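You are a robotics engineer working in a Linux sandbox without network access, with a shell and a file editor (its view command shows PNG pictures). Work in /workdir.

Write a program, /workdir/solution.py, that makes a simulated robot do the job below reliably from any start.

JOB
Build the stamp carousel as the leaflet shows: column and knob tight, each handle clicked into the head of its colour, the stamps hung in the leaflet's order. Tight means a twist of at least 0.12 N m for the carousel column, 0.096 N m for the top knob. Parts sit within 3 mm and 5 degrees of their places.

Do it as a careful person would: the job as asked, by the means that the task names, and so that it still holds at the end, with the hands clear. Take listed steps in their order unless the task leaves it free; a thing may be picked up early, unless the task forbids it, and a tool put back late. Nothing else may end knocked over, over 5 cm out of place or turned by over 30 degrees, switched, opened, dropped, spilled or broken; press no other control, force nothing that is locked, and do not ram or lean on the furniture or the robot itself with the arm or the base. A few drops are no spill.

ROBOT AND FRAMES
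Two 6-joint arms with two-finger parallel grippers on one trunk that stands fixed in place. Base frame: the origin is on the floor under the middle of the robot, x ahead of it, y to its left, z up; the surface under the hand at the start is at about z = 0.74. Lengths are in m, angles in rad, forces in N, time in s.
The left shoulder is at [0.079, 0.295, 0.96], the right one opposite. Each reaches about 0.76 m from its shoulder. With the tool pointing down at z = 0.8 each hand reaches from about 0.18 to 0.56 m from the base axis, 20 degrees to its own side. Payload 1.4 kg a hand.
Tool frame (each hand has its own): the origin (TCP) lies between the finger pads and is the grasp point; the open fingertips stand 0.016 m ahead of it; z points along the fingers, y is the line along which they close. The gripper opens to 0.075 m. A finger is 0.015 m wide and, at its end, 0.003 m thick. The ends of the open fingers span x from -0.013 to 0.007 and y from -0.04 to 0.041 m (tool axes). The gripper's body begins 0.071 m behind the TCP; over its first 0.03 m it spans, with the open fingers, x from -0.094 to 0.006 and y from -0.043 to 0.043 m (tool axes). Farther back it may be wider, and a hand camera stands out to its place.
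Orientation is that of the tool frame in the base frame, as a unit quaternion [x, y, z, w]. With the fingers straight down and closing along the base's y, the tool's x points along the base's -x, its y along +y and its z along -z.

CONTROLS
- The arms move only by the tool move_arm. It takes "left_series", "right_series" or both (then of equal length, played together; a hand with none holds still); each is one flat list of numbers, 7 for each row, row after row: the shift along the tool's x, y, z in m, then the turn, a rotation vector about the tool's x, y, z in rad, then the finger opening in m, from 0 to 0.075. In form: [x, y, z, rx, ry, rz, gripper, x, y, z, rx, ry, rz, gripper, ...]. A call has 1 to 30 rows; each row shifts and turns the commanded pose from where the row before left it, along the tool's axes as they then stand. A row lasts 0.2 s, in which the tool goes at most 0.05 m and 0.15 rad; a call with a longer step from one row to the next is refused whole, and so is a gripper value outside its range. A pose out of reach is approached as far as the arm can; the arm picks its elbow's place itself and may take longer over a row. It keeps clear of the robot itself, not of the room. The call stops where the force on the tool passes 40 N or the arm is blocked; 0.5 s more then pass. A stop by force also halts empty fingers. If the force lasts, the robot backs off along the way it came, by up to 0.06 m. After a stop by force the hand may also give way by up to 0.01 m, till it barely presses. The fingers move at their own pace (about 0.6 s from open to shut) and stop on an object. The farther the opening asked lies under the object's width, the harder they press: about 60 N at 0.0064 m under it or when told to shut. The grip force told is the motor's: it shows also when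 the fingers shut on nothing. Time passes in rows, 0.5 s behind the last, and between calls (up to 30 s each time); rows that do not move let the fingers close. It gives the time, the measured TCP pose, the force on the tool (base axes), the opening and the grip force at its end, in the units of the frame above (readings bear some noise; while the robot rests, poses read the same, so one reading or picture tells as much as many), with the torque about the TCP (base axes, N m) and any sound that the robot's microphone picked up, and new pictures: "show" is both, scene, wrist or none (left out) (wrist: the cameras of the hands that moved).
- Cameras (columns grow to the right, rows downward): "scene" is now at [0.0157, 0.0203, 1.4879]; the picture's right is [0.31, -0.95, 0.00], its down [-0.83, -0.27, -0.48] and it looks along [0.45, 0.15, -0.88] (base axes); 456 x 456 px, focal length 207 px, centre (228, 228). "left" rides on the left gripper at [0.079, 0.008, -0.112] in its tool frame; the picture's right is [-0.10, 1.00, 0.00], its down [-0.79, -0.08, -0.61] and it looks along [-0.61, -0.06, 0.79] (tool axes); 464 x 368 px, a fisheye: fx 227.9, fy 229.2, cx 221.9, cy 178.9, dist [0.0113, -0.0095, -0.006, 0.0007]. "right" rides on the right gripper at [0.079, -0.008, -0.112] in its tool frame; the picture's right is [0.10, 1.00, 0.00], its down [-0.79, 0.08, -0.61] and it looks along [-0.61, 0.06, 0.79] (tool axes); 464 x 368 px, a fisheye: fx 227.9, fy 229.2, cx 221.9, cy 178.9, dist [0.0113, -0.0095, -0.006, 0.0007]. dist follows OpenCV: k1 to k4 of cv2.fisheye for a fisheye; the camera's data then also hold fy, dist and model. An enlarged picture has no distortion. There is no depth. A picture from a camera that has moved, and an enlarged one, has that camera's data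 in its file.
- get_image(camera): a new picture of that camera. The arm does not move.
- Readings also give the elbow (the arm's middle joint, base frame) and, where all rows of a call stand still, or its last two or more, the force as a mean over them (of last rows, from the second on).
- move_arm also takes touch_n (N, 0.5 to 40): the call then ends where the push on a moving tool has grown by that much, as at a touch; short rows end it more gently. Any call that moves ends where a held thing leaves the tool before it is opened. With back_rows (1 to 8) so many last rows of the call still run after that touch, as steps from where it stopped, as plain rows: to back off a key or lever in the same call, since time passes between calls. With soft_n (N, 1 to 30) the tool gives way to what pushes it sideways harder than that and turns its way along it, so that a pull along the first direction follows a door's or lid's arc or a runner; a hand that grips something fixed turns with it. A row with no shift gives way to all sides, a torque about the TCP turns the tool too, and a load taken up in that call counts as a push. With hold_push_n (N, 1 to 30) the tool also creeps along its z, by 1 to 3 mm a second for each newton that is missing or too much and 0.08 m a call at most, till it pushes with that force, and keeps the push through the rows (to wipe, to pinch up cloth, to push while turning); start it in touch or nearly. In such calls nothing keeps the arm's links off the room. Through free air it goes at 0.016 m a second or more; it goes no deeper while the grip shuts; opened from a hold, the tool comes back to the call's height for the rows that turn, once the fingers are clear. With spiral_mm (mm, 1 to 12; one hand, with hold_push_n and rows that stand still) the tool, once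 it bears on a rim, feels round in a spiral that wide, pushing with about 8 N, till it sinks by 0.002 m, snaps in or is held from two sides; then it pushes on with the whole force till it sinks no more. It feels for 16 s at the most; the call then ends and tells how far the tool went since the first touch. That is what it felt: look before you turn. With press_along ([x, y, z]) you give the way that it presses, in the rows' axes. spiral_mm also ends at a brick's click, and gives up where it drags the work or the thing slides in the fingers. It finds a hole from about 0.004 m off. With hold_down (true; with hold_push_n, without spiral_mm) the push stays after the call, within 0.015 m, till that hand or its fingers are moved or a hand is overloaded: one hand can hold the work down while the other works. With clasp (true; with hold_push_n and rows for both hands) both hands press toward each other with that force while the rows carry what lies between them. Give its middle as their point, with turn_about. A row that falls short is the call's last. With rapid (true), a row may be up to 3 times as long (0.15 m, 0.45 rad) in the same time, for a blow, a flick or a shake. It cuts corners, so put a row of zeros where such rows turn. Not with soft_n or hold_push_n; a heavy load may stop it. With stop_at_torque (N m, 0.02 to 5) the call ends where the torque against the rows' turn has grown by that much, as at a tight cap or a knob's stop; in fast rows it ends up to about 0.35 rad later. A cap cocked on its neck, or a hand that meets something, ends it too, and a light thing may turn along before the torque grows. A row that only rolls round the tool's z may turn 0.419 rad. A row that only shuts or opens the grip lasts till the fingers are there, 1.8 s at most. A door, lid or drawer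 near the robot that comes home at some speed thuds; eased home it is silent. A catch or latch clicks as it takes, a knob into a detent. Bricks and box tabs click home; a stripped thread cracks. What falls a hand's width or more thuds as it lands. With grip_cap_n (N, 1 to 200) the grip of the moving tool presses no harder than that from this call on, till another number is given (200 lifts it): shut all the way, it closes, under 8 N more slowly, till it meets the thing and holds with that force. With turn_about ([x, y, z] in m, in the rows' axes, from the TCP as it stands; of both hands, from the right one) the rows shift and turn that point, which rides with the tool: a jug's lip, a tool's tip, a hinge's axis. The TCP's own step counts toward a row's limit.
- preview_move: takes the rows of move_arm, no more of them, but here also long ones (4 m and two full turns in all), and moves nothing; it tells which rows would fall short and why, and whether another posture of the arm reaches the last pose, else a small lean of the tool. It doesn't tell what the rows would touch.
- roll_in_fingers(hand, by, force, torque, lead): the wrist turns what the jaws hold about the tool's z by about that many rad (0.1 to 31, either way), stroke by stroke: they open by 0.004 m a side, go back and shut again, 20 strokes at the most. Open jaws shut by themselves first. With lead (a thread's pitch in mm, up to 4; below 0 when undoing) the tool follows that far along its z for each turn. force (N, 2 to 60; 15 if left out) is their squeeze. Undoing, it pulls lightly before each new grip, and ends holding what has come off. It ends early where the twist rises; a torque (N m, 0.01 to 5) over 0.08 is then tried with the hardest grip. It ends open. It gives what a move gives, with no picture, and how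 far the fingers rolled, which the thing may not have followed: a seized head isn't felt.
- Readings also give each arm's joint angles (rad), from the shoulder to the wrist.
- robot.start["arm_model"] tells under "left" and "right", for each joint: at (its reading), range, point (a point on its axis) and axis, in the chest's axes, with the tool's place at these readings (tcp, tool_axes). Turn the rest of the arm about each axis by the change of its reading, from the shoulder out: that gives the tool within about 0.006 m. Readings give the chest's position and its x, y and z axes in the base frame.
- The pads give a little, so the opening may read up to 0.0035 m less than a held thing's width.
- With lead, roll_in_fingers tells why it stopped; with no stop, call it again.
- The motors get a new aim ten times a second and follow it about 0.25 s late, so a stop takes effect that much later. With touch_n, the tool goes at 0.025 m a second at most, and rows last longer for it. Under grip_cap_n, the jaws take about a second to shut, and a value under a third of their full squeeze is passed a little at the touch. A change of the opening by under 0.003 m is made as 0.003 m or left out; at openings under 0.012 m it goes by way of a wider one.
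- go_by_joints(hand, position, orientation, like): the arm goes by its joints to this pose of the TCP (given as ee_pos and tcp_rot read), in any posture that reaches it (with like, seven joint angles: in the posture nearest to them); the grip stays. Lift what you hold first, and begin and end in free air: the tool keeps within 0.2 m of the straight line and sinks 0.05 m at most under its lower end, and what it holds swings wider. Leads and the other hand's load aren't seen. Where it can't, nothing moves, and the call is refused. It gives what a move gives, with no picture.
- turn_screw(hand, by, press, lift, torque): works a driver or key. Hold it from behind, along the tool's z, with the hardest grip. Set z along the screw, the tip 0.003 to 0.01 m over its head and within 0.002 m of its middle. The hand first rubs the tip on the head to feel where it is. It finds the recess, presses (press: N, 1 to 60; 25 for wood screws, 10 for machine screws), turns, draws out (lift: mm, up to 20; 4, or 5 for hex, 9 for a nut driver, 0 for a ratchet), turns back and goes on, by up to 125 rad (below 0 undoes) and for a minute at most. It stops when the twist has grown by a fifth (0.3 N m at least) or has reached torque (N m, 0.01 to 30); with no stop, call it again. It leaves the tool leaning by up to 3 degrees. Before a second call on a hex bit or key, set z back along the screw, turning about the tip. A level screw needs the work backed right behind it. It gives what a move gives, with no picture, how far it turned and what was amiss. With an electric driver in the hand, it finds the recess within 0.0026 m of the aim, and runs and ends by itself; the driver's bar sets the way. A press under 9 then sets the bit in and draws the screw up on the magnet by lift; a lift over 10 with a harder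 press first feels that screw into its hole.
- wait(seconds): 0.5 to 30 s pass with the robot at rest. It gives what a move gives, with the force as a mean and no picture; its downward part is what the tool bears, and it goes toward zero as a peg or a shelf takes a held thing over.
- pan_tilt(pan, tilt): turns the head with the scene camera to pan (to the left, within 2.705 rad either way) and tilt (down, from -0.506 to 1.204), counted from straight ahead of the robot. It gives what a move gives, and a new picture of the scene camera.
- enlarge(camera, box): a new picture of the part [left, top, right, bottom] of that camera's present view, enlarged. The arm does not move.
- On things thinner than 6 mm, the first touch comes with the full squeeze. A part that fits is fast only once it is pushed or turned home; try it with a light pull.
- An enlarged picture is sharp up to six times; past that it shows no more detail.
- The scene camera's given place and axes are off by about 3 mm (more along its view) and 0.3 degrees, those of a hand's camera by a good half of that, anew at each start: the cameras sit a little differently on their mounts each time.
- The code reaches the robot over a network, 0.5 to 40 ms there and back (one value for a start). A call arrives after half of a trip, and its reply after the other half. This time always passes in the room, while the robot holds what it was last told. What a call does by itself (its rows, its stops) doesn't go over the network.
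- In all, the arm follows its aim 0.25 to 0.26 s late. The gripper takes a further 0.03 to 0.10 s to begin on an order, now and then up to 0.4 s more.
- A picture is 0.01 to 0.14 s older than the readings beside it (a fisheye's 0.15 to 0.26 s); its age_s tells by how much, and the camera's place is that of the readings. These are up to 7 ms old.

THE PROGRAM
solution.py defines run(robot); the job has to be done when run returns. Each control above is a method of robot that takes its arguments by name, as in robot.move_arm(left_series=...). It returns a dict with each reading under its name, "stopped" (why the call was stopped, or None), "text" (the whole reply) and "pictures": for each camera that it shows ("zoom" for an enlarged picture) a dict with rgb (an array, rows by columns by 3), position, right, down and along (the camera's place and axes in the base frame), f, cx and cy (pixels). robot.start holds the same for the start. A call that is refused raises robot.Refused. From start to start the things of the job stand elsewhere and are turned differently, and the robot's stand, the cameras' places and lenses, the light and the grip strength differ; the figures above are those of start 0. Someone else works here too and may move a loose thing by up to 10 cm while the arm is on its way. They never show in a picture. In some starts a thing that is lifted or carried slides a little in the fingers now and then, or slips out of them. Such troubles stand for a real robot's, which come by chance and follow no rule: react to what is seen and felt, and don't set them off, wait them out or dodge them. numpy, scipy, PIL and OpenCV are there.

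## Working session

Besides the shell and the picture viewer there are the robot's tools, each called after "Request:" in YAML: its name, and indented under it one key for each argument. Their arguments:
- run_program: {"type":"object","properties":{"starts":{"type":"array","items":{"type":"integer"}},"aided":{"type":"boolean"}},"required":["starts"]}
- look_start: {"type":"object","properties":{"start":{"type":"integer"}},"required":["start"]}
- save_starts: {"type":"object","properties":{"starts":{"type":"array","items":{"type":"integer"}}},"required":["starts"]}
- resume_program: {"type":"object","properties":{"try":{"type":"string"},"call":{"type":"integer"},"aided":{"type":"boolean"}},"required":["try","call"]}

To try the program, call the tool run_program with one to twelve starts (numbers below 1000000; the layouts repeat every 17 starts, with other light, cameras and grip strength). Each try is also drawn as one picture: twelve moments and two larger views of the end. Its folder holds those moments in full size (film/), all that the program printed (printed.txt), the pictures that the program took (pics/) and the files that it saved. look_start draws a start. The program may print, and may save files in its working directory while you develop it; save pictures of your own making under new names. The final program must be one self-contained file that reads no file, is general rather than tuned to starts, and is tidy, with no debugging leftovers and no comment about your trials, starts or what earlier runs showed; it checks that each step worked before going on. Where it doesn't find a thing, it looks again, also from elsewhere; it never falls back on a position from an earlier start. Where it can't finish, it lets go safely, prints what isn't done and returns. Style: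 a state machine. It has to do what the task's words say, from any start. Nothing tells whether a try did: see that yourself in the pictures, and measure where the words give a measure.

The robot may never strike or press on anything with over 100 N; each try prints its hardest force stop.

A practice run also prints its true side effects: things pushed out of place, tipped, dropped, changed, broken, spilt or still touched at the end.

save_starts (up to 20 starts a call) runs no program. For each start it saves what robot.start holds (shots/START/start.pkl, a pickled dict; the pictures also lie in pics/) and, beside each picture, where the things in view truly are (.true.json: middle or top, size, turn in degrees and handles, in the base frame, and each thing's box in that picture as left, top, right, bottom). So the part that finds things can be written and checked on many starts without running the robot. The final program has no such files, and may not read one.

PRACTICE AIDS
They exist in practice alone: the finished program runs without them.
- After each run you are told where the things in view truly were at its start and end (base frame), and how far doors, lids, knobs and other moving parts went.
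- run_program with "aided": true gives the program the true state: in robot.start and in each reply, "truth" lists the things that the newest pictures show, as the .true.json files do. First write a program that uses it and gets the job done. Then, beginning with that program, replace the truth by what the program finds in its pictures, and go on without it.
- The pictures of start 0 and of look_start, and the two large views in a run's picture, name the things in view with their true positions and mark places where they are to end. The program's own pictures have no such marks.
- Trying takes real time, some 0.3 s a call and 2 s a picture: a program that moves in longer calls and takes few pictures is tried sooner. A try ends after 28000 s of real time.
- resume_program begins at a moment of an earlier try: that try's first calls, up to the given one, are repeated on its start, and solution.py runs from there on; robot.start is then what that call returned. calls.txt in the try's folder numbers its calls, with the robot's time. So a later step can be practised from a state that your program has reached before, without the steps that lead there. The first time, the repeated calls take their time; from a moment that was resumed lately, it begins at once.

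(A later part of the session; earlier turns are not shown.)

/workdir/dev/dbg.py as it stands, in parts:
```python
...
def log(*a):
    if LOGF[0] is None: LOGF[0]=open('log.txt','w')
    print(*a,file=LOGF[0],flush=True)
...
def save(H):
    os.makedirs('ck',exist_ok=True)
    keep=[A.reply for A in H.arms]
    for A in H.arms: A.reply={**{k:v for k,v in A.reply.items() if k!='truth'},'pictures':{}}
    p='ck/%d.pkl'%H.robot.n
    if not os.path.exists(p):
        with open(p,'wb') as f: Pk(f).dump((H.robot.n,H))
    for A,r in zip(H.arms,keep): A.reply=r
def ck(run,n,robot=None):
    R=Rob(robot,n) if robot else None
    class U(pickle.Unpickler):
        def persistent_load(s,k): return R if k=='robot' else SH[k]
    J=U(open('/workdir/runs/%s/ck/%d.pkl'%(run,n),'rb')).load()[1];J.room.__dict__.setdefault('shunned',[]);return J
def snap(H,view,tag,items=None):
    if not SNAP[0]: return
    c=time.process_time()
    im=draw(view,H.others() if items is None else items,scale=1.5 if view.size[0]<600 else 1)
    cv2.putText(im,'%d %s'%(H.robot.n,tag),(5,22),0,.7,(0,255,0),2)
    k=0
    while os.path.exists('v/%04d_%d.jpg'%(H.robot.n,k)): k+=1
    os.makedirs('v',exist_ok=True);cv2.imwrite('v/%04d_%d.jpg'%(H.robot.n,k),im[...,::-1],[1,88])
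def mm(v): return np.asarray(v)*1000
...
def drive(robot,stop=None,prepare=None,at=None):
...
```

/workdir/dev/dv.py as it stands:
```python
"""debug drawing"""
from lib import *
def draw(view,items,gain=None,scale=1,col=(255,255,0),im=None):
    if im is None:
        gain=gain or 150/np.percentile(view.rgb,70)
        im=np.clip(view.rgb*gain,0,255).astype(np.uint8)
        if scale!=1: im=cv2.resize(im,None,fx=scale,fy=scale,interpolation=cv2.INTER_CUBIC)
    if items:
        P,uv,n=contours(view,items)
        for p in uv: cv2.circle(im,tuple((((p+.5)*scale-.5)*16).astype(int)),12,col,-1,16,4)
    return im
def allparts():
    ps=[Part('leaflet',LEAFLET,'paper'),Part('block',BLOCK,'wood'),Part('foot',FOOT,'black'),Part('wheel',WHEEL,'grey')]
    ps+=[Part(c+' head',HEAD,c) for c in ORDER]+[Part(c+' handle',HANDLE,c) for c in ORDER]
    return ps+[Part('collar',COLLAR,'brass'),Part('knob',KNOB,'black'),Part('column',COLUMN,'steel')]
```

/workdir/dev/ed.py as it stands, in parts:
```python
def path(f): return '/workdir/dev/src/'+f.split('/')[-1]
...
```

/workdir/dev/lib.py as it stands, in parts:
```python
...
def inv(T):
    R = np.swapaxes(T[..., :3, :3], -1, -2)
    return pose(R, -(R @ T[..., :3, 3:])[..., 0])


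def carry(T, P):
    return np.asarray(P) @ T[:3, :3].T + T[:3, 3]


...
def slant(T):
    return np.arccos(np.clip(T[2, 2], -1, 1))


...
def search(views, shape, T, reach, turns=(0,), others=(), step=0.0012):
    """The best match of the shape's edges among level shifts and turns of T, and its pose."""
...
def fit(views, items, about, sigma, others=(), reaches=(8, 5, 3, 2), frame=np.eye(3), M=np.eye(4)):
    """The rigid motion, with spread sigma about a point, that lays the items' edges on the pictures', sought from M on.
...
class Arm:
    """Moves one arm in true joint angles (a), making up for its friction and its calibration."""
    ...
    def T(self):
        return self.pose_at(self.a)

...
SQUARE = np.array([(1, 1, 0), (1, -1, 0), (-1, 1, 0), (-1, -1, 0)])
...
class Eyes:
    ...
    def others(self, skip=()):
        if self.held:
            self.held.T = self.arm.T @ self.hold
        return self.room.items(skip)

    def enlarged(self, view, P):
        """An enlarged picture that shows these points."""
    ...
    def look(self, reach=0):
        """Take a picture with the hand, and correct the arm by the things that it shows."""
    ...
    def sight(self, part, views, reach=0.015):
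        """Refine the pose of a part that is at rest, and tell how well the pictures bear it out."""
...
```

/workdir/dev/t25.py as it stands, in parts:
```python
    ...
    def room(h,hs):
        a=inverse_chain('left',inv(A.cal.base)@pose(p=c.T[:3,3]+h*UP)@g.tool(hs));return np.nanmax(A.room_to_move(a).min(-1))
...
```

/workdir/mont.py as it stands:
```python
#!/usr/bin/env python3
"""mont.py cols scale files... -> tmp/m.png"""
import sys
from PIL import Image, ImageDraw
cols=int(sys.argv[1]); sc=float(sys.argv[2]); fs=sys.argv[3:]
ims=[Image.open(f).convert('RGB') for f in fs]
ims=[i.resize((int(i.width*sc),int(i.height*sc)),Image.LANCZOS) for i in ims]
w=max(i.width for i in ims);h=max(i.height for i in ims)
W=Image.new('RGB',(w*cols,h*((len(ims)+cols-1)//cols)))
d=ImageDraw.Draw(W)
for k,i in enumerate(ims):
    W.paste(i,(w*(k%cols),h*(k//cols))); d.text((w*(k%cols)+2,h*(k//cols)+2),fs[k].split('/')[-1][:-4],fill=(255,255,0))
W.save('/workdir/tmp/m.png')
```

```bash
cd /workdir/dev; cat slips.py | head -30; for b in 056 057 058 063 064; do python3 slips.py $b 2>&1 | cut -c1-220; done | head -70
```

```text
import sys,re,glob
from dbg import *
np.set_printoptions(precision=0,suppress=True,linewidth=200)
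for b in sys.argv[1:]:
  for d in sorted(glob.glob('/workdir/runs/%s_start*'%b)):
    if not os.path.exists(d+"/log.txt"): continue
    L=open(d+'/log.txt').read().split('\n');run=d.split('/')[-1]
    for i,l in enumerate(L):
        if l.startswith('!!') and 'left the tool' in l:
            n=int(re.search(r'\[(\d+)\]',l)[1])
            try: J=ck(run,n)
            except Exception as e: print(run,n,'nock');continue
            if not J.held: continue
            T=J.arm.T@J.hold;p=carry(T,J.held.shape.middle)
            after=[x for x in L[i:i+14] if 'sought '+J.held.name in x][:1]
            print(run,n,J.held.name,'at',p*1e3,'low %.0f'%((J.held.shape.lowest(T)-TABLE)*1e3),'tilt %.0f'%np.degrees(slant(T)),'thud' if any('thud' in x for x in L[i-3:i]) else '',after[0].split(':')[1] if after else '', 'ground',J.room.ground[0]*1e3)
056_start50 945 green stamp at [538.  31. 918.] low 138 tilt 1   (array([567.6,  41.2, 753.9]), 'tilt 91', None) ground [ 269. -245.]
057_start24 106 column at [334. 340. 777.] low 25 tilt 96   (array([332.9, 333.7, 751.6]), 'tilt 94', None) ground [ 326. -194.]
057_start24 134 column at [463. 193. 873.] low 61 tilt 9   None ground [ 326. -194.]
057_start37 450 knob at [448. 300. 913.] low 159 tilt 0   ground [ 331. -228.]
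058_start52 136 column at [358. 211. 828.] low 75 tilt 92 thud  (array([ 262.4, -227.4,  751.6]), 'tilt 94', None) ground [ 313. -359.]
058_start66 114 column at [409. 265. 886.] low 74 tilt 1   (array([330.5, 247.6, 751.6]), 'tilt 94', None) ground [ 332. -215.]
058_start70 146 column at [413. 106. 815.] low 64 tilt 94   (array([390.9,  90.3, 751.6]), 'tilt 94', None) ground [ 322. -309.]
058_start70 1196 blue stamp at [ 401. -151.  802.] low 22 tilt 1   (array([ 400.3, -152.4,  805.2]), 'tilt 0', None) ground [ 322. -309.]
063_start80 340 collar at [341.  45. 766.] low 20 tilt 0   (array([341.6,  41.8, 745.5]), 'tilt 0', None) ground [ 292. -245.]
063_start80 797 yellow stamp at [369. -42. 873.] low 93 tilt 6 thud  None ground [ 292. -245.]
063_start82 242 wheel at [410. 312. 845.] low 92 tilt 0   (array([430.6, 327.2, 740. ]), 'tilt 0', None) ground [ 273. -303.]
064_start83 827 green stamp at [628.  96. 803.] low 23 tilt 0   None ground [ 321. -204.]
```

```bash
cd /workdir/runs/064_start87; sed -n '/\[14[0-9]\] LOOK/,/\[215\]/p' log.txt | cut -c1-190 | head -70; ls v | sed -n '1,60p' | tr '\n' ' '
```

```text
0016_0.jpg 0053_0.jpg 0055_0.jpg 0065_0.jpg 0070_0.jpg 0081_0.jpg 0083_0.jpg 0106_0.jpg 0117_0.jpg 0120_0.jpg 0132_0.jpg 0137_0.jpg 0148_0.jpg 0150_0.jpg 0169_0.jpg 0174_0.jpg 0185_0.jpg 0187_0.jpg 0195_0.jpg 0201_0.jpg 0212_0.jpg 0215_0.jpg 0222_0.jpg 0222_1.jpg 0324_0.jpg 0326_0.jpg 0337_0.jpg 0339_0.jpg 0348_0.jpg 0358_0.jpg 0369_0.jpg 0371_0.jpg 0383_0.jpg 0383_1.jpg 0394_0.jpg 0405_0.jpg 0408_0.jpg 0420_0.jpg 0420_1.jpg 0559_0.jpg 0562_0.jpg 0573_0.jpg 0573_1.jpg 0592_0.jpg 0594_0.jpg 0608_0.jpg 0609_0.jpg 0630_0.jpg 0632_0.jpg 0639_0.jpg 0644_0.jpg 0655_0.jpg 0658_0.jpg 0668_0.jpg 0668_1.jpg 0689_0.jpg 0691_0.jpg 0705_0.jpg 0706_0.jpg 0724_0.jpg 
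```

```bash
cd /workdir/runs/064_start87; sed -n '/== \[148\]/,/== \[185\]/p' log.txt | cut -c1-190 | head -50; awk '$1>=150 && $1<=175' moves.txt | cut -c1-220; python3 /workdir/mont.py 3 0.8 v/0150_0.jpg v/0169_0.jpg v/0174_0.jpg
```

```text
== [148] MOUNT ['column']  robot 297 s, real 567 s
  [148] take column left grip 1 lean -50 merit -0.72 at [465.2 133.8 751.6]
  [150] locate(0) 0.86 [-0.6 -1.   0.5  2.1 -2.1  0.6]
  [150] sight column 0.73 [ 0.2  0.6 -0.  -2.2]
  [151] settle(0) [-0.3 -0.4  0.7  0.1  3.9  1.3]
  [154] settle(2) [ 0.3  0.2  0.5 -7.4 -1.   0.4]
  [155] took: opening 16.9 (width 18.0)
  [156] put column at [436.1 184.5 800. ]
!! [158] Setback: the left arm did not get to where it was sent
== [158] RECOVER ['column']  robot 327 s, real 606 s
  [158] put column at [456.1  94.5 800. ]
!! [161] Setback: the left arm did not get to where it was sent
== [161] RECOVER ['column']  robot 341 s, real 629 s
  [161] put column at [436.1  64.5 800. ]
!! [164] Setback: the left arm did not get to where it was sent
== [164] RECOVER ['column']  robot 357 s, real 658 s
  [164] put column at [446.1 174.5 800. ]
!! [167] Setback: the left arm did not get to where it was sent
== [167] RECOVER ['column']  robot 372 s, real 683 s
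  [167] put column at [406.1  44.5 800. ]
  [169] locate(0) 0.92 [ 0.5  0.9 -0.1 -3.  -3.8  0.1]
  [174] locate(0) 0.88 [-0.1 -0.4 -0.5  0.3 -0.3 -1.8]
  [174] sight column 0.48 [-3.9 -5.6  0.  -0. ]
== [174] LOOK ['column']  robot 387 s, real 708 s
  [185] confirm moved purple handle [-2.3  0.9  0.  19.9]
  [185] sought column: (array([435.3,  76.7, 751.6]), 'tilt 94', 'moved 140.6')
== [185] MOUNT ['column']  robot 394 s, real 734 s
151 l 311.4 rows 5 a [-0.14, 0.73, 1.77, 0.53, -0.76, -1.39] short [ 1.   0.5  2.2 -4.8  0.3 -3.2] pull [ 3.4 -2.6 -0.8 -4.   2.9  1.2] 
152 l 313.8 rows 6 a [-0.17, 0.77, 1.77, 0.45, -0.76, -1.35] short [-2.2 -0.4  7.7 -6.7  1.9  0.5] pull [ 1.1 -3.4  4.5 -6.   4.3  4.2] 
153 l 315.1 rows 1 a [-0.17, 0.77, 1.78, 0.43, -0.76, -1.35] short [-1.3  0.4  0.3  8.2  1.9  0.3] pull [ 1.7 -2.6 -2.6  7.4  4.2  4. ] 
154 l 316.4 rows 1 a [-0.17, 0.77, 1.78, 0.44, -0.76, -1.35] short [ 0.  -0.1  0.3  0.7  0.3  1.7] pull [ 2.7 -3.2 -2.6  2.1  3.1  5.3] 
156 l 319.8 rows 5 a [-0.17, 0.72, 1.77, 0.5, -0.76, -1.35] short [ 2.2  0.3  4.9 -1.2 -3.9  0.1] pull [  4.5 -11.5  -3.2  -4.6 -15.2   3.9] 
157 l 326.7 rows 25 a [-0.73, 0.76, 1.73, 0.91, 0.99, -1.28] short [   6.1   46.6   13.4  -81.1 -154.4   10.3] pull [  7.7  33.    7.2 -60.9 -93.4  12.9] 
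160 l 340.5 rows 48 a [-0.1, 0.84, 1.56, 0.72, -0.97, 1.45] short [ -3.4  41.9  33.7  49.4 111.5  11.9] pull [ 0.3 27.3 25.6 47.8 67.4 14.1] 
163 l 355.9 rows 54 a [-0.95, 0.83, 1.59, 0.76, 0.98, -1.45] short [   7.    38.8   19.6    5.2 -124.5   -4.9] pull [  8.5  24.4  12.    8.3 -66.7  -0.3] 
166 l 371.2 rows 54 a [0.11, 0.74, 1.78, 0.64, -0.95, 1.39] short [-3.6 31.7 18.8 63.4 93.7 19.8] pull [ 0.2 19.1 12.  61.6 53.2 21. ] 
168 l 376.5 rows 10 a [-0.26, 0.96, 1.39, 1.08, -0.84, 1.19] short [ 0.2 22.3 -5.3 -8.8 19.2 -9.3] pull [  2.8   9.  -11.2   2.3  -6.   -4.3] 
170 l 380.9 rows 8 a [-0.26, 0.98, 1.37, 1.11, -0.86, 1.18] short [ -0.2  52.6  17.4 -78.8  31.1  -3. ] pull [  2.6  37.2  10.6 -56.4   4.6   0.9] 
171 l 382.1 rows 1 a [-0.26, 0.98, 1.37, 1.1, -0.86, 1.19] short [ 2.4  0.1  0.2  3.6  0.1 -2.5] pull [ 4.8 -3.  -3.   3.4  3.   1.5] 
173 l 386.0 rows 8 a [-0.19, 0.99, 1.23, 1.32, -0.83, 1.08] short [ -0.1  -1.6   9.8 -11.9   1.4   2.7] pull [  2.7  -4.6   6.1 -10.3   4.2   6.3] 
175 l 391.7 rows 16 a [0.55, -0.1, 1.74, 1.35, -0.0, -0.0] short [ 0.9  0.8  8.2 -3.   3.9  0.2] pull [ 3.4  0.   4.  -3.   6.   3.8] 
```

View /workdir/tmp/m.png

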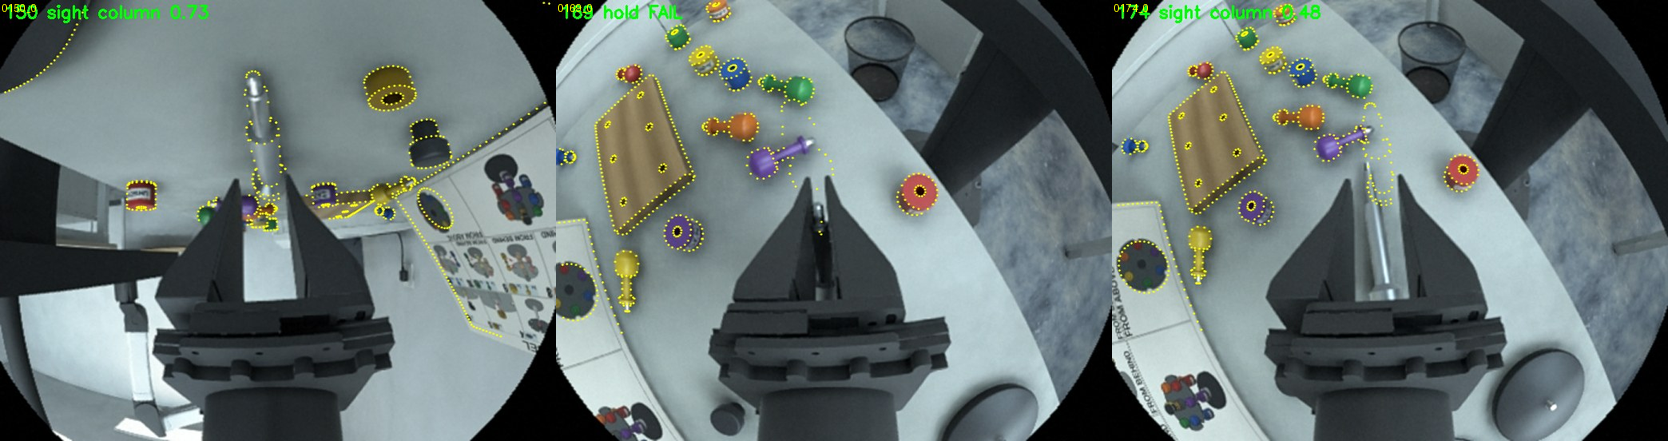

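```bash
cd /workdir/dev; python3 - <<'E'
from dbg import *
for n in (158,161,164,167,174):
    J=ck('064_start87',n);A=J.arms[0];T=A.T@J.hold if J.held else None
    print(n,mm(A.opening),None if T is None else (mm(T[:3,3]),np.degrees(slant(T))),A.reply['left_wrist_force'],A.reply['left_grasp_force'],mm(A.T[:3,3]),A.T[:3,2].round(2), A.reply['text'][:100])
E
cd ../runs/064_start87; grep -E '^(169|174|150) ' pics.txt; python3 - <<'E'
from PIL import Image
im=Image.open('/workdir/runs/064_start87/v/0169_0.jpg').crop((200,100,500,450)).resize((750,875));im2=Image.open('/workdir/runs/064_start87/v/0150_0.jpg').crop((200,50,500,400)).resize((750,875))
o=Image.new('RGB',(1500,875));o.paste(im2,(0,0));o.paste(im,(750,0));o.save('/workdir/tmp/m.png')
E
```

```text
158 8.0 (array([450.2, 194.5, 804.9]), np.float64(8.07105716377118)) [-0.9, -0.7, 1.6] 58.1 [441.9 181.4 869.6] [ 0.5  0.7 -0.5] clock: 327.4
left_ee_pos: [0.431, 0.1872, 0.8677]
left_tcp_rot: [0.748, 0.466, 0.429, -0.197]
left_w
161 7.8 (array([484.1,  79.2, 800.4]), np.float64(9.525520978151972)) [-0.2, 0.0, 1.3] 57.8 [477.4  93.  865.2] [-0.1 -0.8 -0.6] clock: 341.2
left_ee_pos: [0.4767, 0.0985, 0.8705]
left_tcp_rot: [-0.567, 0.677, -0.348, -0.316]
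lef
164 7.8 (array([455.3,  58.4, 798.5]), np.float64(7.492138704089423)) [-0.2, -0.7, 0.5] 58.4 [441.9  53.5 863.6] [ 0.7  0.5 -0.6] clock: 356.7
left_ee_pos: [0.4331, 0.0583, 0.8632]
left_tcp_rot: [0.811, 0.361, 0.453, -0.088]
left_
167 7.8 (array([473.6, 167.3, 788.1]), np.float64(8.707245751522828)) [0.4, -0.6, 0.5] 57.5 [464.9 178.5 853.2] [ 0.1 -0.8 -0.6] clock: 372.0
left_ee_pos: [0.4632, 0.1851, 0.8577]
left_tcp_rot: [0.629, -0.627, 0.366, 0.278]
left_
174 25.6 None [-2.9, -0.6, 0.1] 0.1 [428.5  75.9 866.5] [-0.4 -0.7 -0.6] clock: 386.8
left_ee_pos: [0.4285, 0.0786, 0.8686]
left_tcp_rot: [-0.485, 0.76, -0.22, -0.374]
left_
150 177_left.png
169 200_left.png
174 205_left.png
```

View /workdir/tmp/m.png

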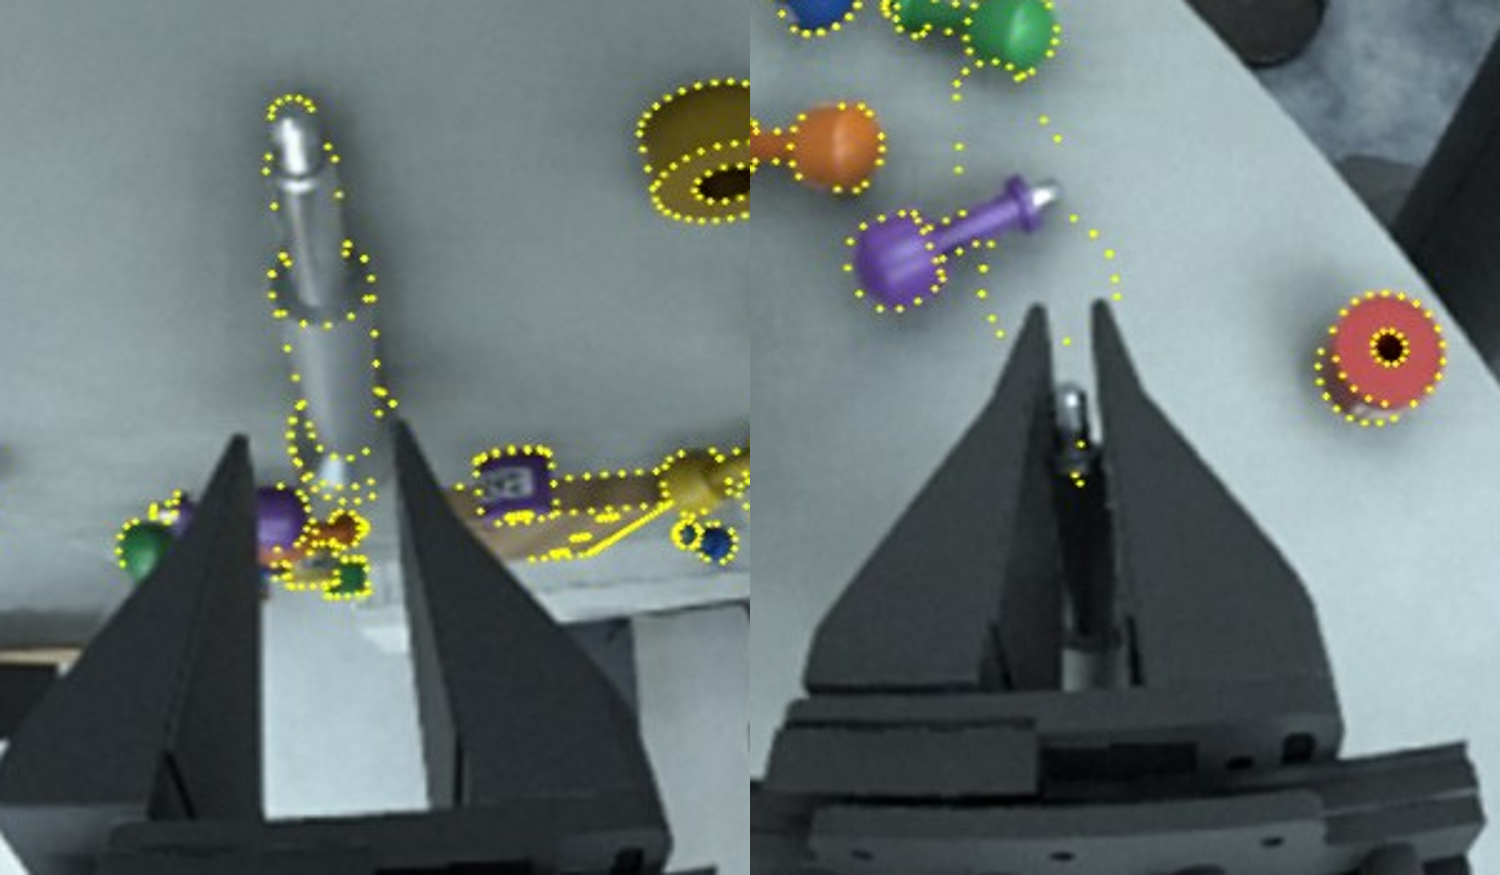

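```bash
cd /workdir/runs; echo 89; awk '/^== \[1[23][0-9]\] MOUNT/{p=1} p{print} /Setback/{if(p) exit}' 064_start89/log.txt | tail -42 | grep -v locate | cut -c1-150; echo 86; grep -B12 -A8 'did not close well' 064_start86/log.txt | cut -c1-170; echo 97; grep -B16 -A6 'foot has shifted' 064_start97/log.txt | cut -c1-150
```

```text
89
86
  [824] settle(0) [0.  0.1 0.2 1.3 1.1 3.1]
  [827] settle(1) [-0.4  0.7 -0.   1.8 -0.2 -0.1]
== [831] LOOK ['green stamp']  robot 1590 s, real 2445 s
  [842] sight foot 0.91 [-0.1  0.1 -0.   0.5]
  [842] wheel tilt 58 stamps [-0.8  0.5 -0. ] [-0.1  1.  -0. ] [ 0.3  0.7 -0. ]
== [842] JOIN ['green stamp']  robot 1596 s, real 2460 s
  [842] take green handle right grip 2 lean -85 merit -2.78 at [ 732.  -258.8  753.6]
  [844] locate(0) 0.84 [-1.1  0.1  0.   1.   0.2 -0.1]
  [844] sight green handle 0.87 [ -0.6   0.9  -0.  -13.7]
  [847] settle(2) [-0.4 -0.4  0.1 -0.7  2.6 12.5]
  [852] settle(4) [-0.   0.2 -1.5 -2.3 -1.2 -3.2]
  [853] took: opening 0.0 (width 26.0)
!! [853] Setback: the fingers did not close well on the green handle
== [853] RECOVER ['green stamp']  robot 1630 s, real 2503 s
== [855] LOOK ['green stamp']  robot 1634 s, real 2507 s
  [866] sight foot 0.92 [ 0.  0. -0. -0.]
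  [866] wheel tilt 58 stamps [-0.8  0.5 -0. ] [-0.1  1.  -0. ] [ 0.3  0.7 -0. ]
  [866] sought green handle: (array([ 779.8, -229.2,  753.6]), 'tilt 83', 'moved 63.0')
== [866] JOIN ['green stamp']  robot 1642 s, real 2525 s
  [866] take green handle right grip 2 lean 130 merit -3.80 at [ 779.8 -229.2  753.6]
  [868] locate(0) 0.97 [ 0.  -0.7  0.4 -0.9 -0.6 -0.5]
97
  [471] lower 133.9 () -> [ -0.4  -0.4 134.9] [-3.1  2. ] from [  0.1  -3.5 135.5] [-8.   1.3]
  [473] twist 0.90 -> 0.09 Nm [  0.3  -0.4 134. ] open 28.9
  [474] twist 0.00 -> 0.07 Nm [  0.3  -0.9 133.7] open 28.9
  [475] twist -0.90 -> 0.10 Nm [  0.6  -1.4 133.6] open 28.9
  [476] twist -1.85 -> 0.10 Nm [ -0.   -1.4 133.5] open 28.9
  [480] twist 1.85 -> 0.02 Nm [  2.    0.6 135.8] open 41.1
  [481] lower 133.5 () -> [ -0.4   0.2 133.1] [0.3 0.5] from [  0.8  -1.9 135.8] [-7.2  0.4]
  [483] twist 0.90 -> 0.09 Nm [  0.8   0.4 133.9] open 28.9
  [484] twist 0.00 -> 0.04 Nm [  1.2  -0.6 133.3] open 28.9
  [485] twist -0.90 -> 0.11 Nm [  0.6  -2.5 133.1] open 28.9
  [486] twist -1.85 -> 0.08 Nm [ -0.4  -2.  132.8] open 28.9
  [490] twist 1.85 -> 0.02 Nm [  0.7   1.  133. ] open 41.8
  [491] lower 132.8 () -> [  0.7   0.9 133. ] [-3.7  0.4] from [  1.   -0.6 133. ] [-4.3 -0.4]
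  [493] twist 0.90 -> 0.07 Nm [  0.9   0.1 132.6] open 28.9
  [494] twist 0.00 -> 0.17 Nm [  1.6  -1.3 132.5] open 28.9
  [495] twist -0.90 -> 0.50 Nm [  4.8  -7.7 132.5] open 28.9
!! [495] Setback: the foot has shifted under the knob
== [495] RECOVER ['knob']  robot 996 s, real 1620 s
== [498] LOOK ['knob']  robot 1001 s, real 1627 s
  [509] sight foot 0.79 [-0.2  0.   0.  -2.7]
== [509] TIGHTEN ['knob']  robot 1007 s, real 1640 s
  [509] take knob left grip 0 lean 0 merit -0.39 at [359.9 236.4 910.1]
  [511] locate(0) 0.85 [-0.4 -0.4  0.3  0.   0.3 -2.4]
```

```bash
cd /workdir/runs; echo 89; grep -B36 -m1 'Setback' 064_start89/log.txt | grep -v locate | cut -c1-150; echo 86; grep -E 'green (handle|head)' 064_start86/log.txt | cut -c1-170; cd 064_start86; python3 /workdir/mont.py 3 0.7 v/0842_0.jpg v/0844_0.jpg v/0866_0.jpg
```

```text
89
  [104] sight column 0.85 [-0.3  0.2  0.   0. ]
  [107] settle(2) [-0.6 -0.7 -0.1  1.5 -6.1  6.7]
  [109] settle(1) [-0.4  0.4  0.4 -1.5 -2.7  1. ]
  [110] took: opening 17.0 (width 18.0)
  [114] hold 0.80 [ 0.5 -0.3 -2.7  2.  -5.6  0. ]
  [114] sight foot 0.78 [ 1.5 -0.2  0.  -0. ]
  [115] lower 39.3 () -> [-0.3 -0.1 40.2] [0.5 0.7] from [-1.6 -0.4 46.4] [-2.5  3. ]
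  [118] lower 30.3 (1.0,) -> [ 1.  -0.4 36.4] [1.8 0.5] from [ 0.9 -1.6 36.3] [-0.  2.]
  [119] lower 39.3 () -> [ 2.2  0.  42. ] [-5.   2.6] from [ 0.3 -1.1 34.3] [1.8 0.5]
  [122] lower 30.3 (1.0,) -> [ 1.9 -1.3 34.3] [-8.4  3.8] from [ 0.  -0.9 35. ] [8.2 0.4]
  [123] lower 39.3 () -> [ 1.6 -0.4 42.4] [-9.3  3.9] from [ 0.2 -2.3 34.3] [-8.4  3.8]
  [125] hold 0.88 [-0.2  0.5 -2.3  2.7  2.   0. ]
  [125] sight foot 0.76 [ 0.   0.5  0.  -0. ]
  [126] lower 39.3 () -> [-1.  -0.8 39.6] [0.9 3.4] from [-0.1 -1.  44.8] [-10.6   9.7]
  [129] lower 30.3 (1.0,) -> [ 1.1 -1.  36.8] [0.2 5.8] from [ 0.4 -1.9 36.5] [-0.7  4.8]
  [130] lower 39.3 () -> [ 1.5 -0.8 41.9] [-3.6  5. ] from [-0.1 -1.5 34.3] [0.2 5.8]
  [137] lower 30.3 (1.0,) -> [ 0.9 -1.1 34.2] [-5.2  1.1] from [-1.4 -0.7 35.8] [8.6 1.8]
  [138] lower 39.3 () -> [ 0.6 -0.4 42. ] [-3.1  0.6] from [-0.3 -1.4 34.2] [-5.2  1.1]
  [140] hold 0.87 [-0.1  0.  -2.4 -0.7 -0.3 -0. ]
  [140] sight foot 0.77 [-0.1  0.1  0.  -0. ]
  [141] lower 39.3 () -> [ 0.2 -0.5 39.3] [-1.7 -0. ] from [ 0.5 -0.9 44.4] [-4.7  2.1]
  [146] lower 30.3 (1.0,) -> [ 0.5 -0.4 36.5] [2.1 0.3] from [ 1.  -1.1 36.4] [-0.2  1.2]
  [147] lower 39.3 () -> [ 2.3  0.6 42. ] [-8.1  1.7] from [-0.1 -0.7 34.3] [2.1 0.3]
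  [151] lower 30.3 (1.0,) -> [ 0.6 -0.3 34.6] [-5.5  1.3] from [-0.3  1.  35.1] [11.4 -1. ]
  [152] lower 39.3 () -> [ 1.9 -0.9 43. ] [-11.6   2.7] from [ 0.1 -0.6 34.6] [-5.5  1.3]
  [154] hold 0.87 [-0.1  0.  -2.1 -1.  -0.2 -0. ]
  [154] sight foot 0.79 [-0.2  0.2  0.  -0. ]
  [155] lower 39.3 () -> [ 1.  -0.4 42.6] [-6.2  1.1] from [ 0.6 -1.3 45.1] [-11.7   2.3]
  [160] lower 30.3 (1.0,) -> [ 0.8 -0.8 36.3] [1.7 2.5] from [ 0.5 -1.6 36.2] [0.1 2.3]
  [161] lower 39.3 () -> [ 3.6 -1.3 42.7] [-11.2   2.8] from [-0.2 -1.1 34.3] [1.7 2.5]
  [167] lower 30.3 (1.0,) -> [ 2.2  0.3 34.4] [-7.8 -0.9] from [ 1.6 -0.1 35.5] [ 8.9 -0.5]
!! [167] Setback: the column does not go onto the foot
86
  [842] take green handle right grip 2 lean -85 merit -2.78 at [ 732.  -258.8  753.6]
  [844] sight green handle 0.87 [ -0.6   0.9  -0.  -13.7]
!! [853] Setback: the fingers did not close well on the green handle
  [866] sought green handle: (array([ 779.8, -229.2,  753.6]), 'tilt 83', 'moved 63.0')
  [866] take green handle right grip 2 lean 130 merit -3.80 at [ 779.8 -229.2  753.6]
  [868] sight green handle 0.97 [-0.6  0.2  0.  -9.6]
  [878] put green handle at [456.7  97.6 753.6]
  [886] sight green handle 0.89 [ 0.8  2.3  0.  14.2]
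  [897] take green handle left grip 0 lean 55 merit -0.41 at [456.8  99.3 753.6]
  [899] sight green handle 0.96 [ 0.1  0.  -0.   2.4]
  [908] sight green head 0.80 [ 0.1 -0.3  0.  -0. ]
  [931] confirm moved green head [-1.2  3.1 -0.  -0. ]
  [931] confirm moved green handle [-0.9  3.4 -0.   0. ]
  [931] take green handle left grip 0 lean 20 merit -0.20 at [ 356.2 -122.8  806.7]
  [933] sight green handle 0.92 [ 0.  -0.2  0.   0. ]
```

View /workdir/tmp/m.png

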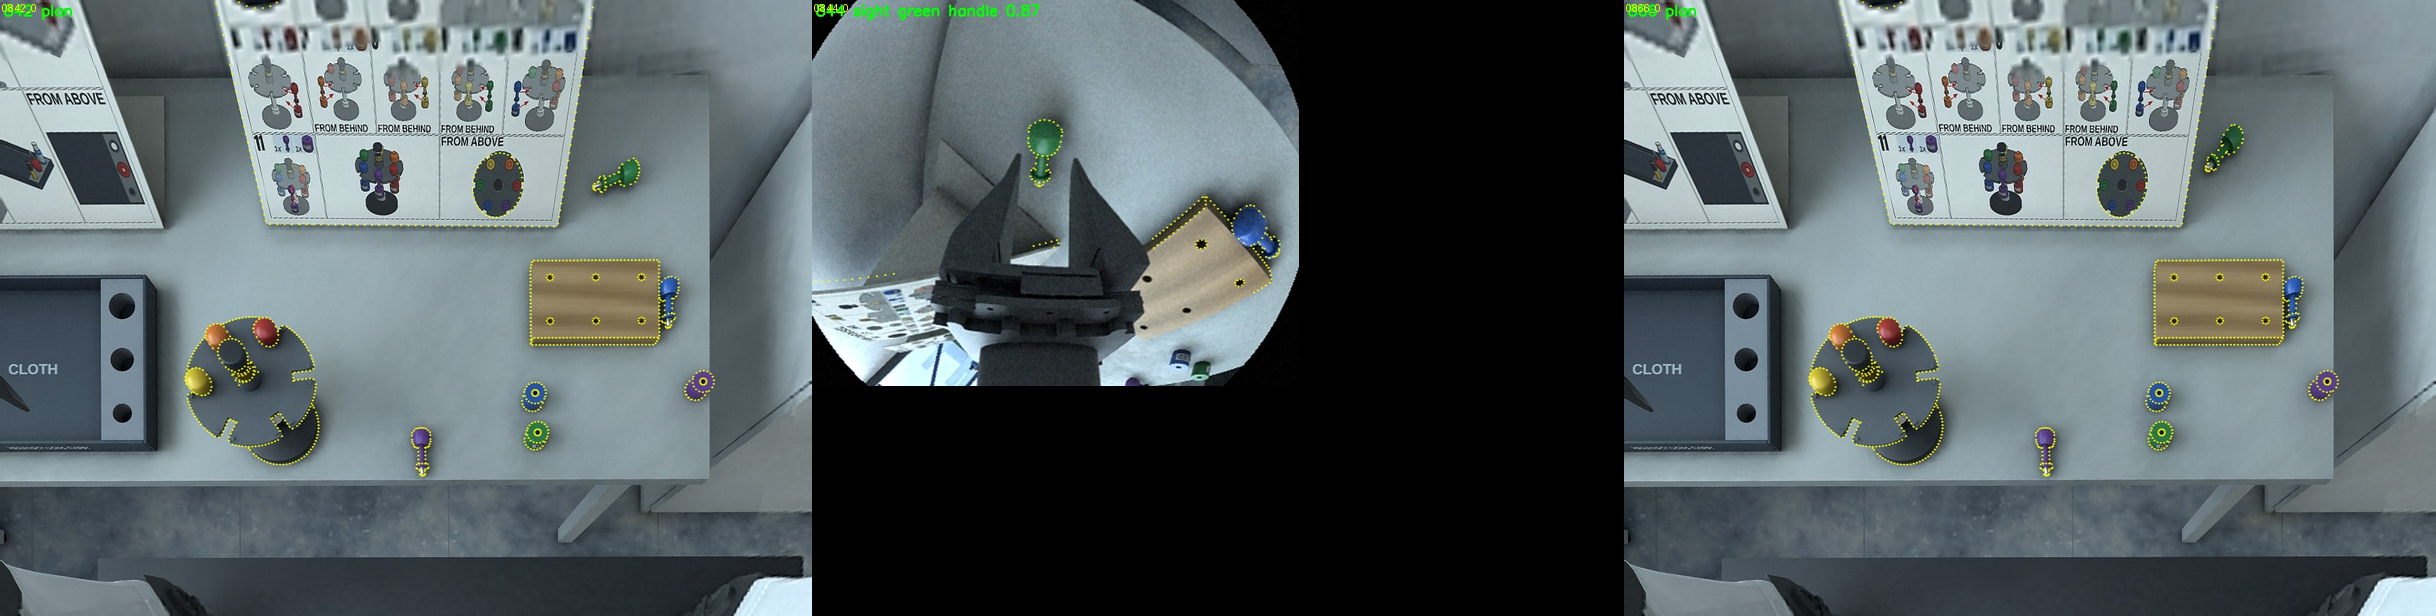

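```bash
cd /workdir/runs; python3 - <<'E'
import re,glob,collections
C=collections.Counter();F=collections.Counter()
for d in sorted(glob.glob('05[5-9]_start*')+glob.glob('06*_start*')):
    try:L=open(d+'/log.txt').read().split('\n')
    except: continue
    for i,l in enumerate(L):
        m=re.search(r'take (\w+ )?(\w+) (left|right) grip (\d) lean (\S+) merit (\S+) at (.*)',l)
        if m:
            k=(m[2],m[4]);C[k]+=1
            j=next(j for j in range(i,len(L)) if 'took' in L[j]) if any('took' in x for x in L[i:]) else i
            bad=L[j+1].startswith('!!') and 'where it was' not in L[j+1]
            F[k]+=bad
            if bad or (m[2]=='handle' and m[4] in'23'): print(d,l.strip()[:100],L[j].split('took:')[-1],L[j+1][:90] if bad else '')
for k in sorted(C): print(k,C[k],F[k])
E
```

```text
056_start50 [541] take orange handle right grip 3 lean -75 merit -1.96 at [ 667.4 -191.9  753.6]  opening 8.7 (width 9.8) 
056_start54 [985] take green handle right grip 3 lean 125 merit -1.71 at [ 713.4 -165.9  753.6]  opening 8.7 (width 9.8) 
056_start56 [903] take blue handle right grip 3 lean 125 merit -1.75 at [ 707.7 -251.1  753.6]  opening 8.3 (width 9.8) 
057_start24 [152] take column left grip 2 lean 60 merit -1.13 at [258.1 156.7 751.6]  opening 25.0 (width 18.0) !! [154] Setback: the left arm stopped: a pose is out of reach
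057_start24 [169] take column right grip 2 lean -45 merit -1.05 at [256.5 154.3 751.6]  opening 0.0 (width 18.0) !! [178] Setback: the fingers did not close well on the column
057_start24 [195] take column left grip 2 lean 60 merit -1.99 at [258.1 154.7 751.6]  opening 25.2 (width 18.0) !! [197] Setback: the left arm stopped: a pose is out of reach
057_start24 [230] take column left grip 1 lean 60 merit -1.89 at [266.5 157.5 751.6]  opening 0.0 (width 18.0) !! [238] Setback: the fingers did not close well on the column
057_start27 [744] take yellow handle right grip 3 lean 100 merit -2.26 at [695.7 -68.2 753.6]  opening 8.5 (width 9.8) 
057_start33 [576] take orange handle right grip 3 lean -75 merit -1.99 at [ 673.4 -187.9  753.6]  opening 8.6 (width 9.8) 
057_start37 [845] take green handle right grip 3 lean 125 merit -1.76 at [ 715.2 -165.2  753.6]  opening 8.6 (width 9.8) 
058_start38 [276] take knob left grip 0 lean 0 merit -0.13 at [248.5 102.4 758. ]  opening 28.6 (width 29.4) !! [282] Setback: the knob cannot be put there
058_start38 [311] take knob left grip 0 lean 0 merit -0.31 at [268.5 215.5 758. ]  opening 28.8 (width 29.4) !! [320] Setback: the knob cannot be put there
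058_start38 [338] take knob left grip 0 lean 0 merit -0.16 at [288.6 311.4 758. ]  opening 28.8 (width 29.4) !! [345] Setback: the knob cannot be put there
058_start38 [362] take knob left grip 0 lean 0 merit -0.26 at [285.2 311.8 758. ]  opening 28.8 (width 29.4) !! [370] Setback: the knob cannot be put there
058_start38 [387] take knob left grip 0 lean 0 merit -0.28 at [266.8  92.3 758. ]  opening 28.8 (width 29.4) !! [394] Setback: the knob cannot be put there
058_start38 [413] take knob left grip 0 lean 0 merit -0.40 at [286.8 122.2 758. ]  opening 28.8 (width 29.4) !! [422] Setback: the knob cannot be put there
058_start52 [181] take column right grip 2 lean -95 merit -0.68 at [ 262.4 -227.4  751.6]  opening 0.0 (width 18.0) !! [189] Setback: the fingers did not close well on the column
058_start52 [201] take column right grip 2 lean 85 merit -1.04 at [ 262.8 -228.1  751.6]  opening 0.0 (width 18.0) !! [213] Setback: the fingers did not close well on the column
058_start52 [226] take column right grip 2 lean -85 merit -1.42 at [ 262.9 -228.1  751.6]  opening 0.0 (width 18.0) !! [236] Setback: the fingers did not close well on the column
058_start52 [248] take column right grip 2 lean -105 merit -1.58 at [ 262.7 -227.8  751.6]  opening 0.0 (width 18.0) !! [256] Setback: the fingers did not close well on the column
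058_start52 [268] take column right grip 2 lean 90 merit -1.97 at [ 262.7 -227.2  751.6]  opening 0.0 (width 18.0) !! [275] Setback: the fingers did not close well on the column
058_start52 [288] take column right grip 2 lean -110 merit -1.80 at [ 262.4 -227.1  751.6]  opening 0.0 (width 18.0) !! [297] Setback: the fingers did not close well on the column
058_start57 [898] take blue handle right grip 3 lean 115 merit -2.55 at [719.  -86.4 753.6]  opening 8.7 (width 9.8) 
058_start58 [665] take yellow handle left grip 0 lean 20 merit -1.22 at [609.9 147.2 806.7]  opening 36.2 (width 26.0) !! [679] Setback: the hand is held off the yellow handle
058_start58 [980] take purple handle right grip 3 lean -70 merit -2.38 at [674.4 -96.5 753.6]  opening 8.5 (width 9.8) 
058_start61 [754] take yellow handle right grip 3 lean 100 merit -2.14 at [684.6 -72.8 753.6]  opening 0.0 (width 9.8) !! [762] Setback: the fingers did not close well on the yellow handle
058_start67 [607] take orange handle right grip 3 lean -75 merit -1.97 at [ 670.7 -192.5  753.6]  opening 8.8 (width 9.8) 
058_start70 [1133] take blue handle left grip 0 lean 20 merit -1.53 at [ 399.2 -153.2  806.7]  opening 36.4 (width 26.0) !! [1151] Setback: the hand is held off the blue handle
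058_start71 [887] take green handle right grip 3 lean 125 merit -1.73 at [ 721.6 -169.7  753.6]  opening 8.7 (width 9.8) 
061_start61 [756] take yellow handle right grip 3 lean 130 merit -2.64 at [684.6 -72.8 753.6]  opening 33.0 (width 26.0) 
062_start61 [757] take yellow handle right grip 3 lean 115 merit -2.69 at [670.4 -75.3 753.6]  opening 25.2 (width 26.0) 
062_start61 [772] take yellow handle right grip 3 lean 115 merit -2.02 at [668.1 -74.7 753.6]  opening 24.9 (width 26.0) 
062_start61 [789] take yellow handle right grip 3 lean 115 merit -1.84 at [668.6 -72.3 753.6]  opening 24.4 (width 26.0) 
062_start61 [808] take yellow handle right grip 3 lean 115 merit -1.86 at [670.5 -71.4 753.6]  opening 0.0 (width 26.0) 
063_start69 [869] take green handle right grip 2 lean -85 merit -2.69 at [ 725.4 -257.2  753.6]  opening 25.1 (width 26.0) 
063_start69 [973] take blue handle right grip 2 lean 100 merit -2.52 at [ 562.6 -311.7  753.6]  opening 25.3 (width 26.0) 
063_start74 [859] take blue handle right grip 2 lean 120 merit -3.50 at [715.8 -84.4 753.6]  opening 25.1 (width 26.0) 
063_start75 [1013] take purple handle right grip 2 lean 80 merit -2.44 at [672.5 -94.1 753.6]  opening 25.1 (width 26.0) 
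063_start78 [746] take yellow handle right grip 2 lean -90 merit -2.93 at [693.7 -78.2 753.6]  opening 25.2 (width 26.0) 
063_start81 [281] take foot left grip 0 lean 0 merit -0.71 at [395.4 275.5 740. ]  opening 17.2 (width 7.8) !! [283] Setback: the left arm stopped: stopped in row 14 (left hand): the force on the to
063_start81 [294] take foot left grip 0 lean -5 merit -0.98 at [395.4 275.5 740. ]  opening 17.9 (width 7.8) !! [302] Setback: the left arm stopped: stopped in row 2 (left hand): the held thing left 
063_start81 [317] take foot left grip 0 lean -10 merit -1.01 at [395.4 275.4 740. ]  opening 17.5 (width 7.8) !! [319] Setback: the left arm stopped: stopped in row 18 (left hand): the force on the to
064_start84 [645] take orange handle right grip 2 lean 80 merit -2.34 at [ 679.7 -186.2  753.6]  opening 25.3 (width 26.0) 
064_start86 [842] take green handle right grip 2 lean -85 merit -2.78 at [ 732.  -258.8  753.6]  opening 0.0 (width 26.0) !! [853] Setback: the fingers did not close well on the green handle
064_start86 [866] take green handle right grip 2 lean 130 merit -3.80 at [ 779.8 -229.2  753.6]  opening 25.2 (width 26.0) 
064_start86 [972] take blue handle right grip 2 lean 100 merit -2.53 at [ 567.  -314.2  753.6]  opening 25.2 (width 26.0) 
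064_start91 [875] take blue handle right grip 2 lean 120 merit -3.57 at [714.8 -80.2 753.6]  opening 25.0 (width 26.0) 
064_start92 [988] take purple handle right grip 2 lean 80 merit -2.40 at [664.2 -93.  753.6]  opening 25.2 (width 26.0) 
('collar', '0') 67 0
('column', '0') 65 0
('column', '1') 63 1
('column', '2') 18 9
('foot', '0') 63 3
('handle', '0') 764 2
('handle', '1') 78 0
('handle', '2') 11 1
('handle', '3') 16 1
('head', '0') 53 0
('head', '1') 4 0
('knob', '0') 97 6
('stamp', '0') 96 0
('wheel', '0') 37 0
('wheel', '1') 20 0
```

```bash
cd /workdir/dev; cp -r src /workdir/tmp/src_064; cat wrapper.txt; cat ed.py; cat > /workdir/solution.py <<'E'
import sys;sys.path.insert(0,'/workdir/dev')
from dbg import *
import lib
def run(robot):
    def prep(J):
        f0=Arm.set_grip
        def sg(self,opening,**k):
            if opening==0.0 and not J.held:
                part=J.room['green handle'];T=part.T
                log('tool',self.T[:3,:3].round(2).tolist(),'part in tool',mm(carry(inv(self.T),part.place)))
                v=J.look();log('after look',mm(carry(inv(self.T),part.place)))
                z=J.enlarged(v,part.place+0.04*SQUARE)
                J.sight(part,[v,z]);log('after sight',mm(carry(inv(self.T),part.place)))
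                M,s,_=fit([v,z],[part.item],part.place,[.004]*3+[.05]*3,J.others([part]),(6,4,2,2));log('free',s,mm(carry(inv(self.T)@M,part.place)))
                f0(self,0.0,grip_cap_n=4);log('slow',mm(self.opening),J.robot.clock)
                v=J.look();snap(J,v,'slow')
                f0(self,opening,**k);log('full',mm(self.opening),J.robot.clock)
                v=J.look();snap(J,v,'full')
                raise KeyboardInterrupt
            f0(self,opening,**k)
        Arm.set_grip=sg
    try: drive(robot,prepare=prep,at=('064_start86',842))
    except KeyboardInterrupt: pass
E
```

```text
import sys
sys.path.insert(0,'/workdir/dev')
from dbg import *
def run(robot):
    drive(robot, stop=lambda J: sum(J.setbacks.values())>=9)
def path(f): return '/workdir/dev/src/'+f.split('/')[-1]
def sub(f,a,b):
    s=open(path(f)).read();assert s.count(a)==1,(f,s.count(a),a);open(path(f),'w').write(s.replace(a,b))
def between(f,a,b,new):
    s=open(path(f)).read();assert s.count(a)==1,(f,s.count(a),a);i=s.index(a);j=s.index(b,i+1) if b else len(s)
    open(path(f),'w').write(s[:i]+new+s[j:])
```

Request:
resume_program:
  try: "064_start86"
  call: 842

```text
start 86: the program ran to its end; ended at 1625 s after 12 calls; force stops 0; side effects: sc handle3 is still touched; picture: runs/065_start86/film.png
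truly, at the start (base frame, m): carousel foot middle [0.51, -0.04, 0.757], turned 93.0 degrees; stamp wheel middle [0.518, 0.316, 0.752], turned 177.0 degrees; brass collar middle [0.428, 0.088, 0.745], turned 137.0 degrees; stamp head middle [0.318, -0.199, 0.752], turned 176.0 degrees; stamp head middle [0.393, -0.025, 0.752], turned -3.0 degrees; stamp head middle [0.417, -0.193, 0.752], turned -134.0 degrees; stamp head middle [0.358, -0.126, 0.752], turned -45.0 degrees; stamp head middle [0.413, -0.122, 0.752], turned 12.0 degrees; stamp head middle [0.428, -0.358, 0.752], turned 51.0 degrees; carousel column middle [0.355, 0.236, 0.751], turned -179.0 degrees; top knob middle [0.452, 0.186, 0.754], turned -18.0 degrees; stamp handle middle [0.357, -0.284, 0.752], turned -165.0 degrees; stamp handle middle [0.599, 0.133, 0.752], turned -155.0 degrees; stamp handle middle [0.515, 0.109, 0.752], turned -27.0 degrees; stamp handle middle [0.725, -0.24, 0.752], turned 107.0 degrees; stamp handle middle [0.547, -0.315, 0.752], turned -177.0 degrees
truly, at the end (base frame, m): carousel foot middle [0.379, 0.243, 0.757], turned 84.0 degrees; stamp wheel middle [0.378, 0.243, 0.87], turned 156.0 degrees; brass collar middle [0.379, 0.244, 0.887], turned 159.0 degrees; stamp head middle [0.429, 0.218, 0.818], turned -138.0 degrees; stamp head middle [0.423, 0.276, 0.817], turned 49.0 degrees; stamp head middle [0.37, 0.3, 0.818], turned -115.0 degrees; stamp head middle [0.358, -0.126, 0.752], turned -45.0 degrees; stamp head middle [0.413, -0.122, 0.752], turned 12.0 degrees; stamp head middle [0.428, -0.358, 0.752], turned 51.0 degrees; carousel column middle [0.379, 0.243, 0.833], turned 70.0 degrees; top knob middle [0.379, 0.243, 0.907], turned -42.0 degrees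; stamp handle middle [0.43, 0.219, 0.852], turned 146.0 degrees; stamp handle middle [0.424, 0.277, 0.851], turned -15.0 degrees; stamp handle middle [0.371, 0.301, 0.852], turned 118.0 degrees; stamp handle middle [0.723, -0.241, 0.752], turned 150.0 degrees; stamp handle middle [0.547, -0.315, 0.752], turned -177.0 degrees
```

```bash
cd /workdir/runs/065_start86; cat log.txt | cut -c1-200; cat moves.txt | cut -c1-200; ls v;  python3 /workdir/mont.py 4 0.75 v/*.jpg
```

```text
started 17:24:58
== [842] JOIN ['green stamp']  robot 1596 s, real 1653 s
  [842] take green handle right grip 2 lean -85 merit -2.78 at [ 732.  -258.8  753.6]
  [844] locate(0) 0.88 [-1.1 -0.1  0.2  1.1  0.2 -0.3]
  [844] sight green handle 0.83 [ -0.4   0.5  -0.  -13. ]
  [846] settle(1) [-0.5 -0.2 -0.2 -0.5  0.5  3.9]
  [848] settle(1) [ 0.5  0.5  1.4  1.  -1.4 -6.3]
tool [[0.33, -0.81, 0.48], [-0.94, -0.3, 0.13], [0.04, -0.5, -0.87]] part in tool [-1.3  1.2 13.9]
  [849] locate(0) 0.84 [-2.8 -0.5 -0.3 -0.5  4.7  3.1]
after look [-0.9 -1.3 14.9]
  [850] sight green handle 0.79 [-0.1  0.8  0.   2.6]
after sight [-1.6 -1.4 14.9]
free 0.8756218905472637 [-0.1 -1.7 13. ]
slow 25.9 1622.2
  [852] locate(0) 0.84 [ 1.1 -0.1  1.4  2.2 -1.7 -0.6]
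full 25.2 1624.1
  [854] locate(0) 0.83 [-0.2 -0.2  0.2  0.6  0.4  0.1]
  [854] took: opening 25.2 (width 26.0)
843 r 1611.8 rows 26 a [0.09, 1.11, 0.97, 0.56, 0.09, 1.81] short [-0.3  0.9  1.  -4.1 -1.9  3.8] pull [ 2.5 -4.4 -1.4 -5.1  1.5  6.7] 
845 r 1614.9 rows 5 a [0.1, 1.22, 0.84, 0.58, 0.08, 1.8] short [ 0.3  3.2  1.7 -2.  -0.2  1.6] pull [ 3.  -2.4 -0.7 -3.4  2.8  5. ] 
846 r 1616.2 rows 1 a [0.1, 1.22, 0.85, 0.57, 0.08, 1.8] short [ 0.6  0.   0.7 -3.7 -1.7 -1.9] pull [ 3.2 -5.1 -1.6 -5.   1.5  1.9] 
847 r 1618.5 rows 6 a [0.1, 1.33, 0.69, 0.61, 0.08, 1.8] short [-1.8 -4.9 14.3 -7.7 -0.3 -1.6] pull [ 1.5 -9.8 11.4 -8.5  2.6  2.2] 
848 r 1619.9 rows 1 a [0.1, 1.32, 0.7, 0.61, 0.07, 1.79] short [ 0.2  3.9 -7.4  8.2 -2.9  0.8] pull [ 2.9 -1.7 -9.4  5.6  0.5  4.3] 
0844_0.jpg
0850_0.jpg
0852_0.jpg
0854_0.jpg
```

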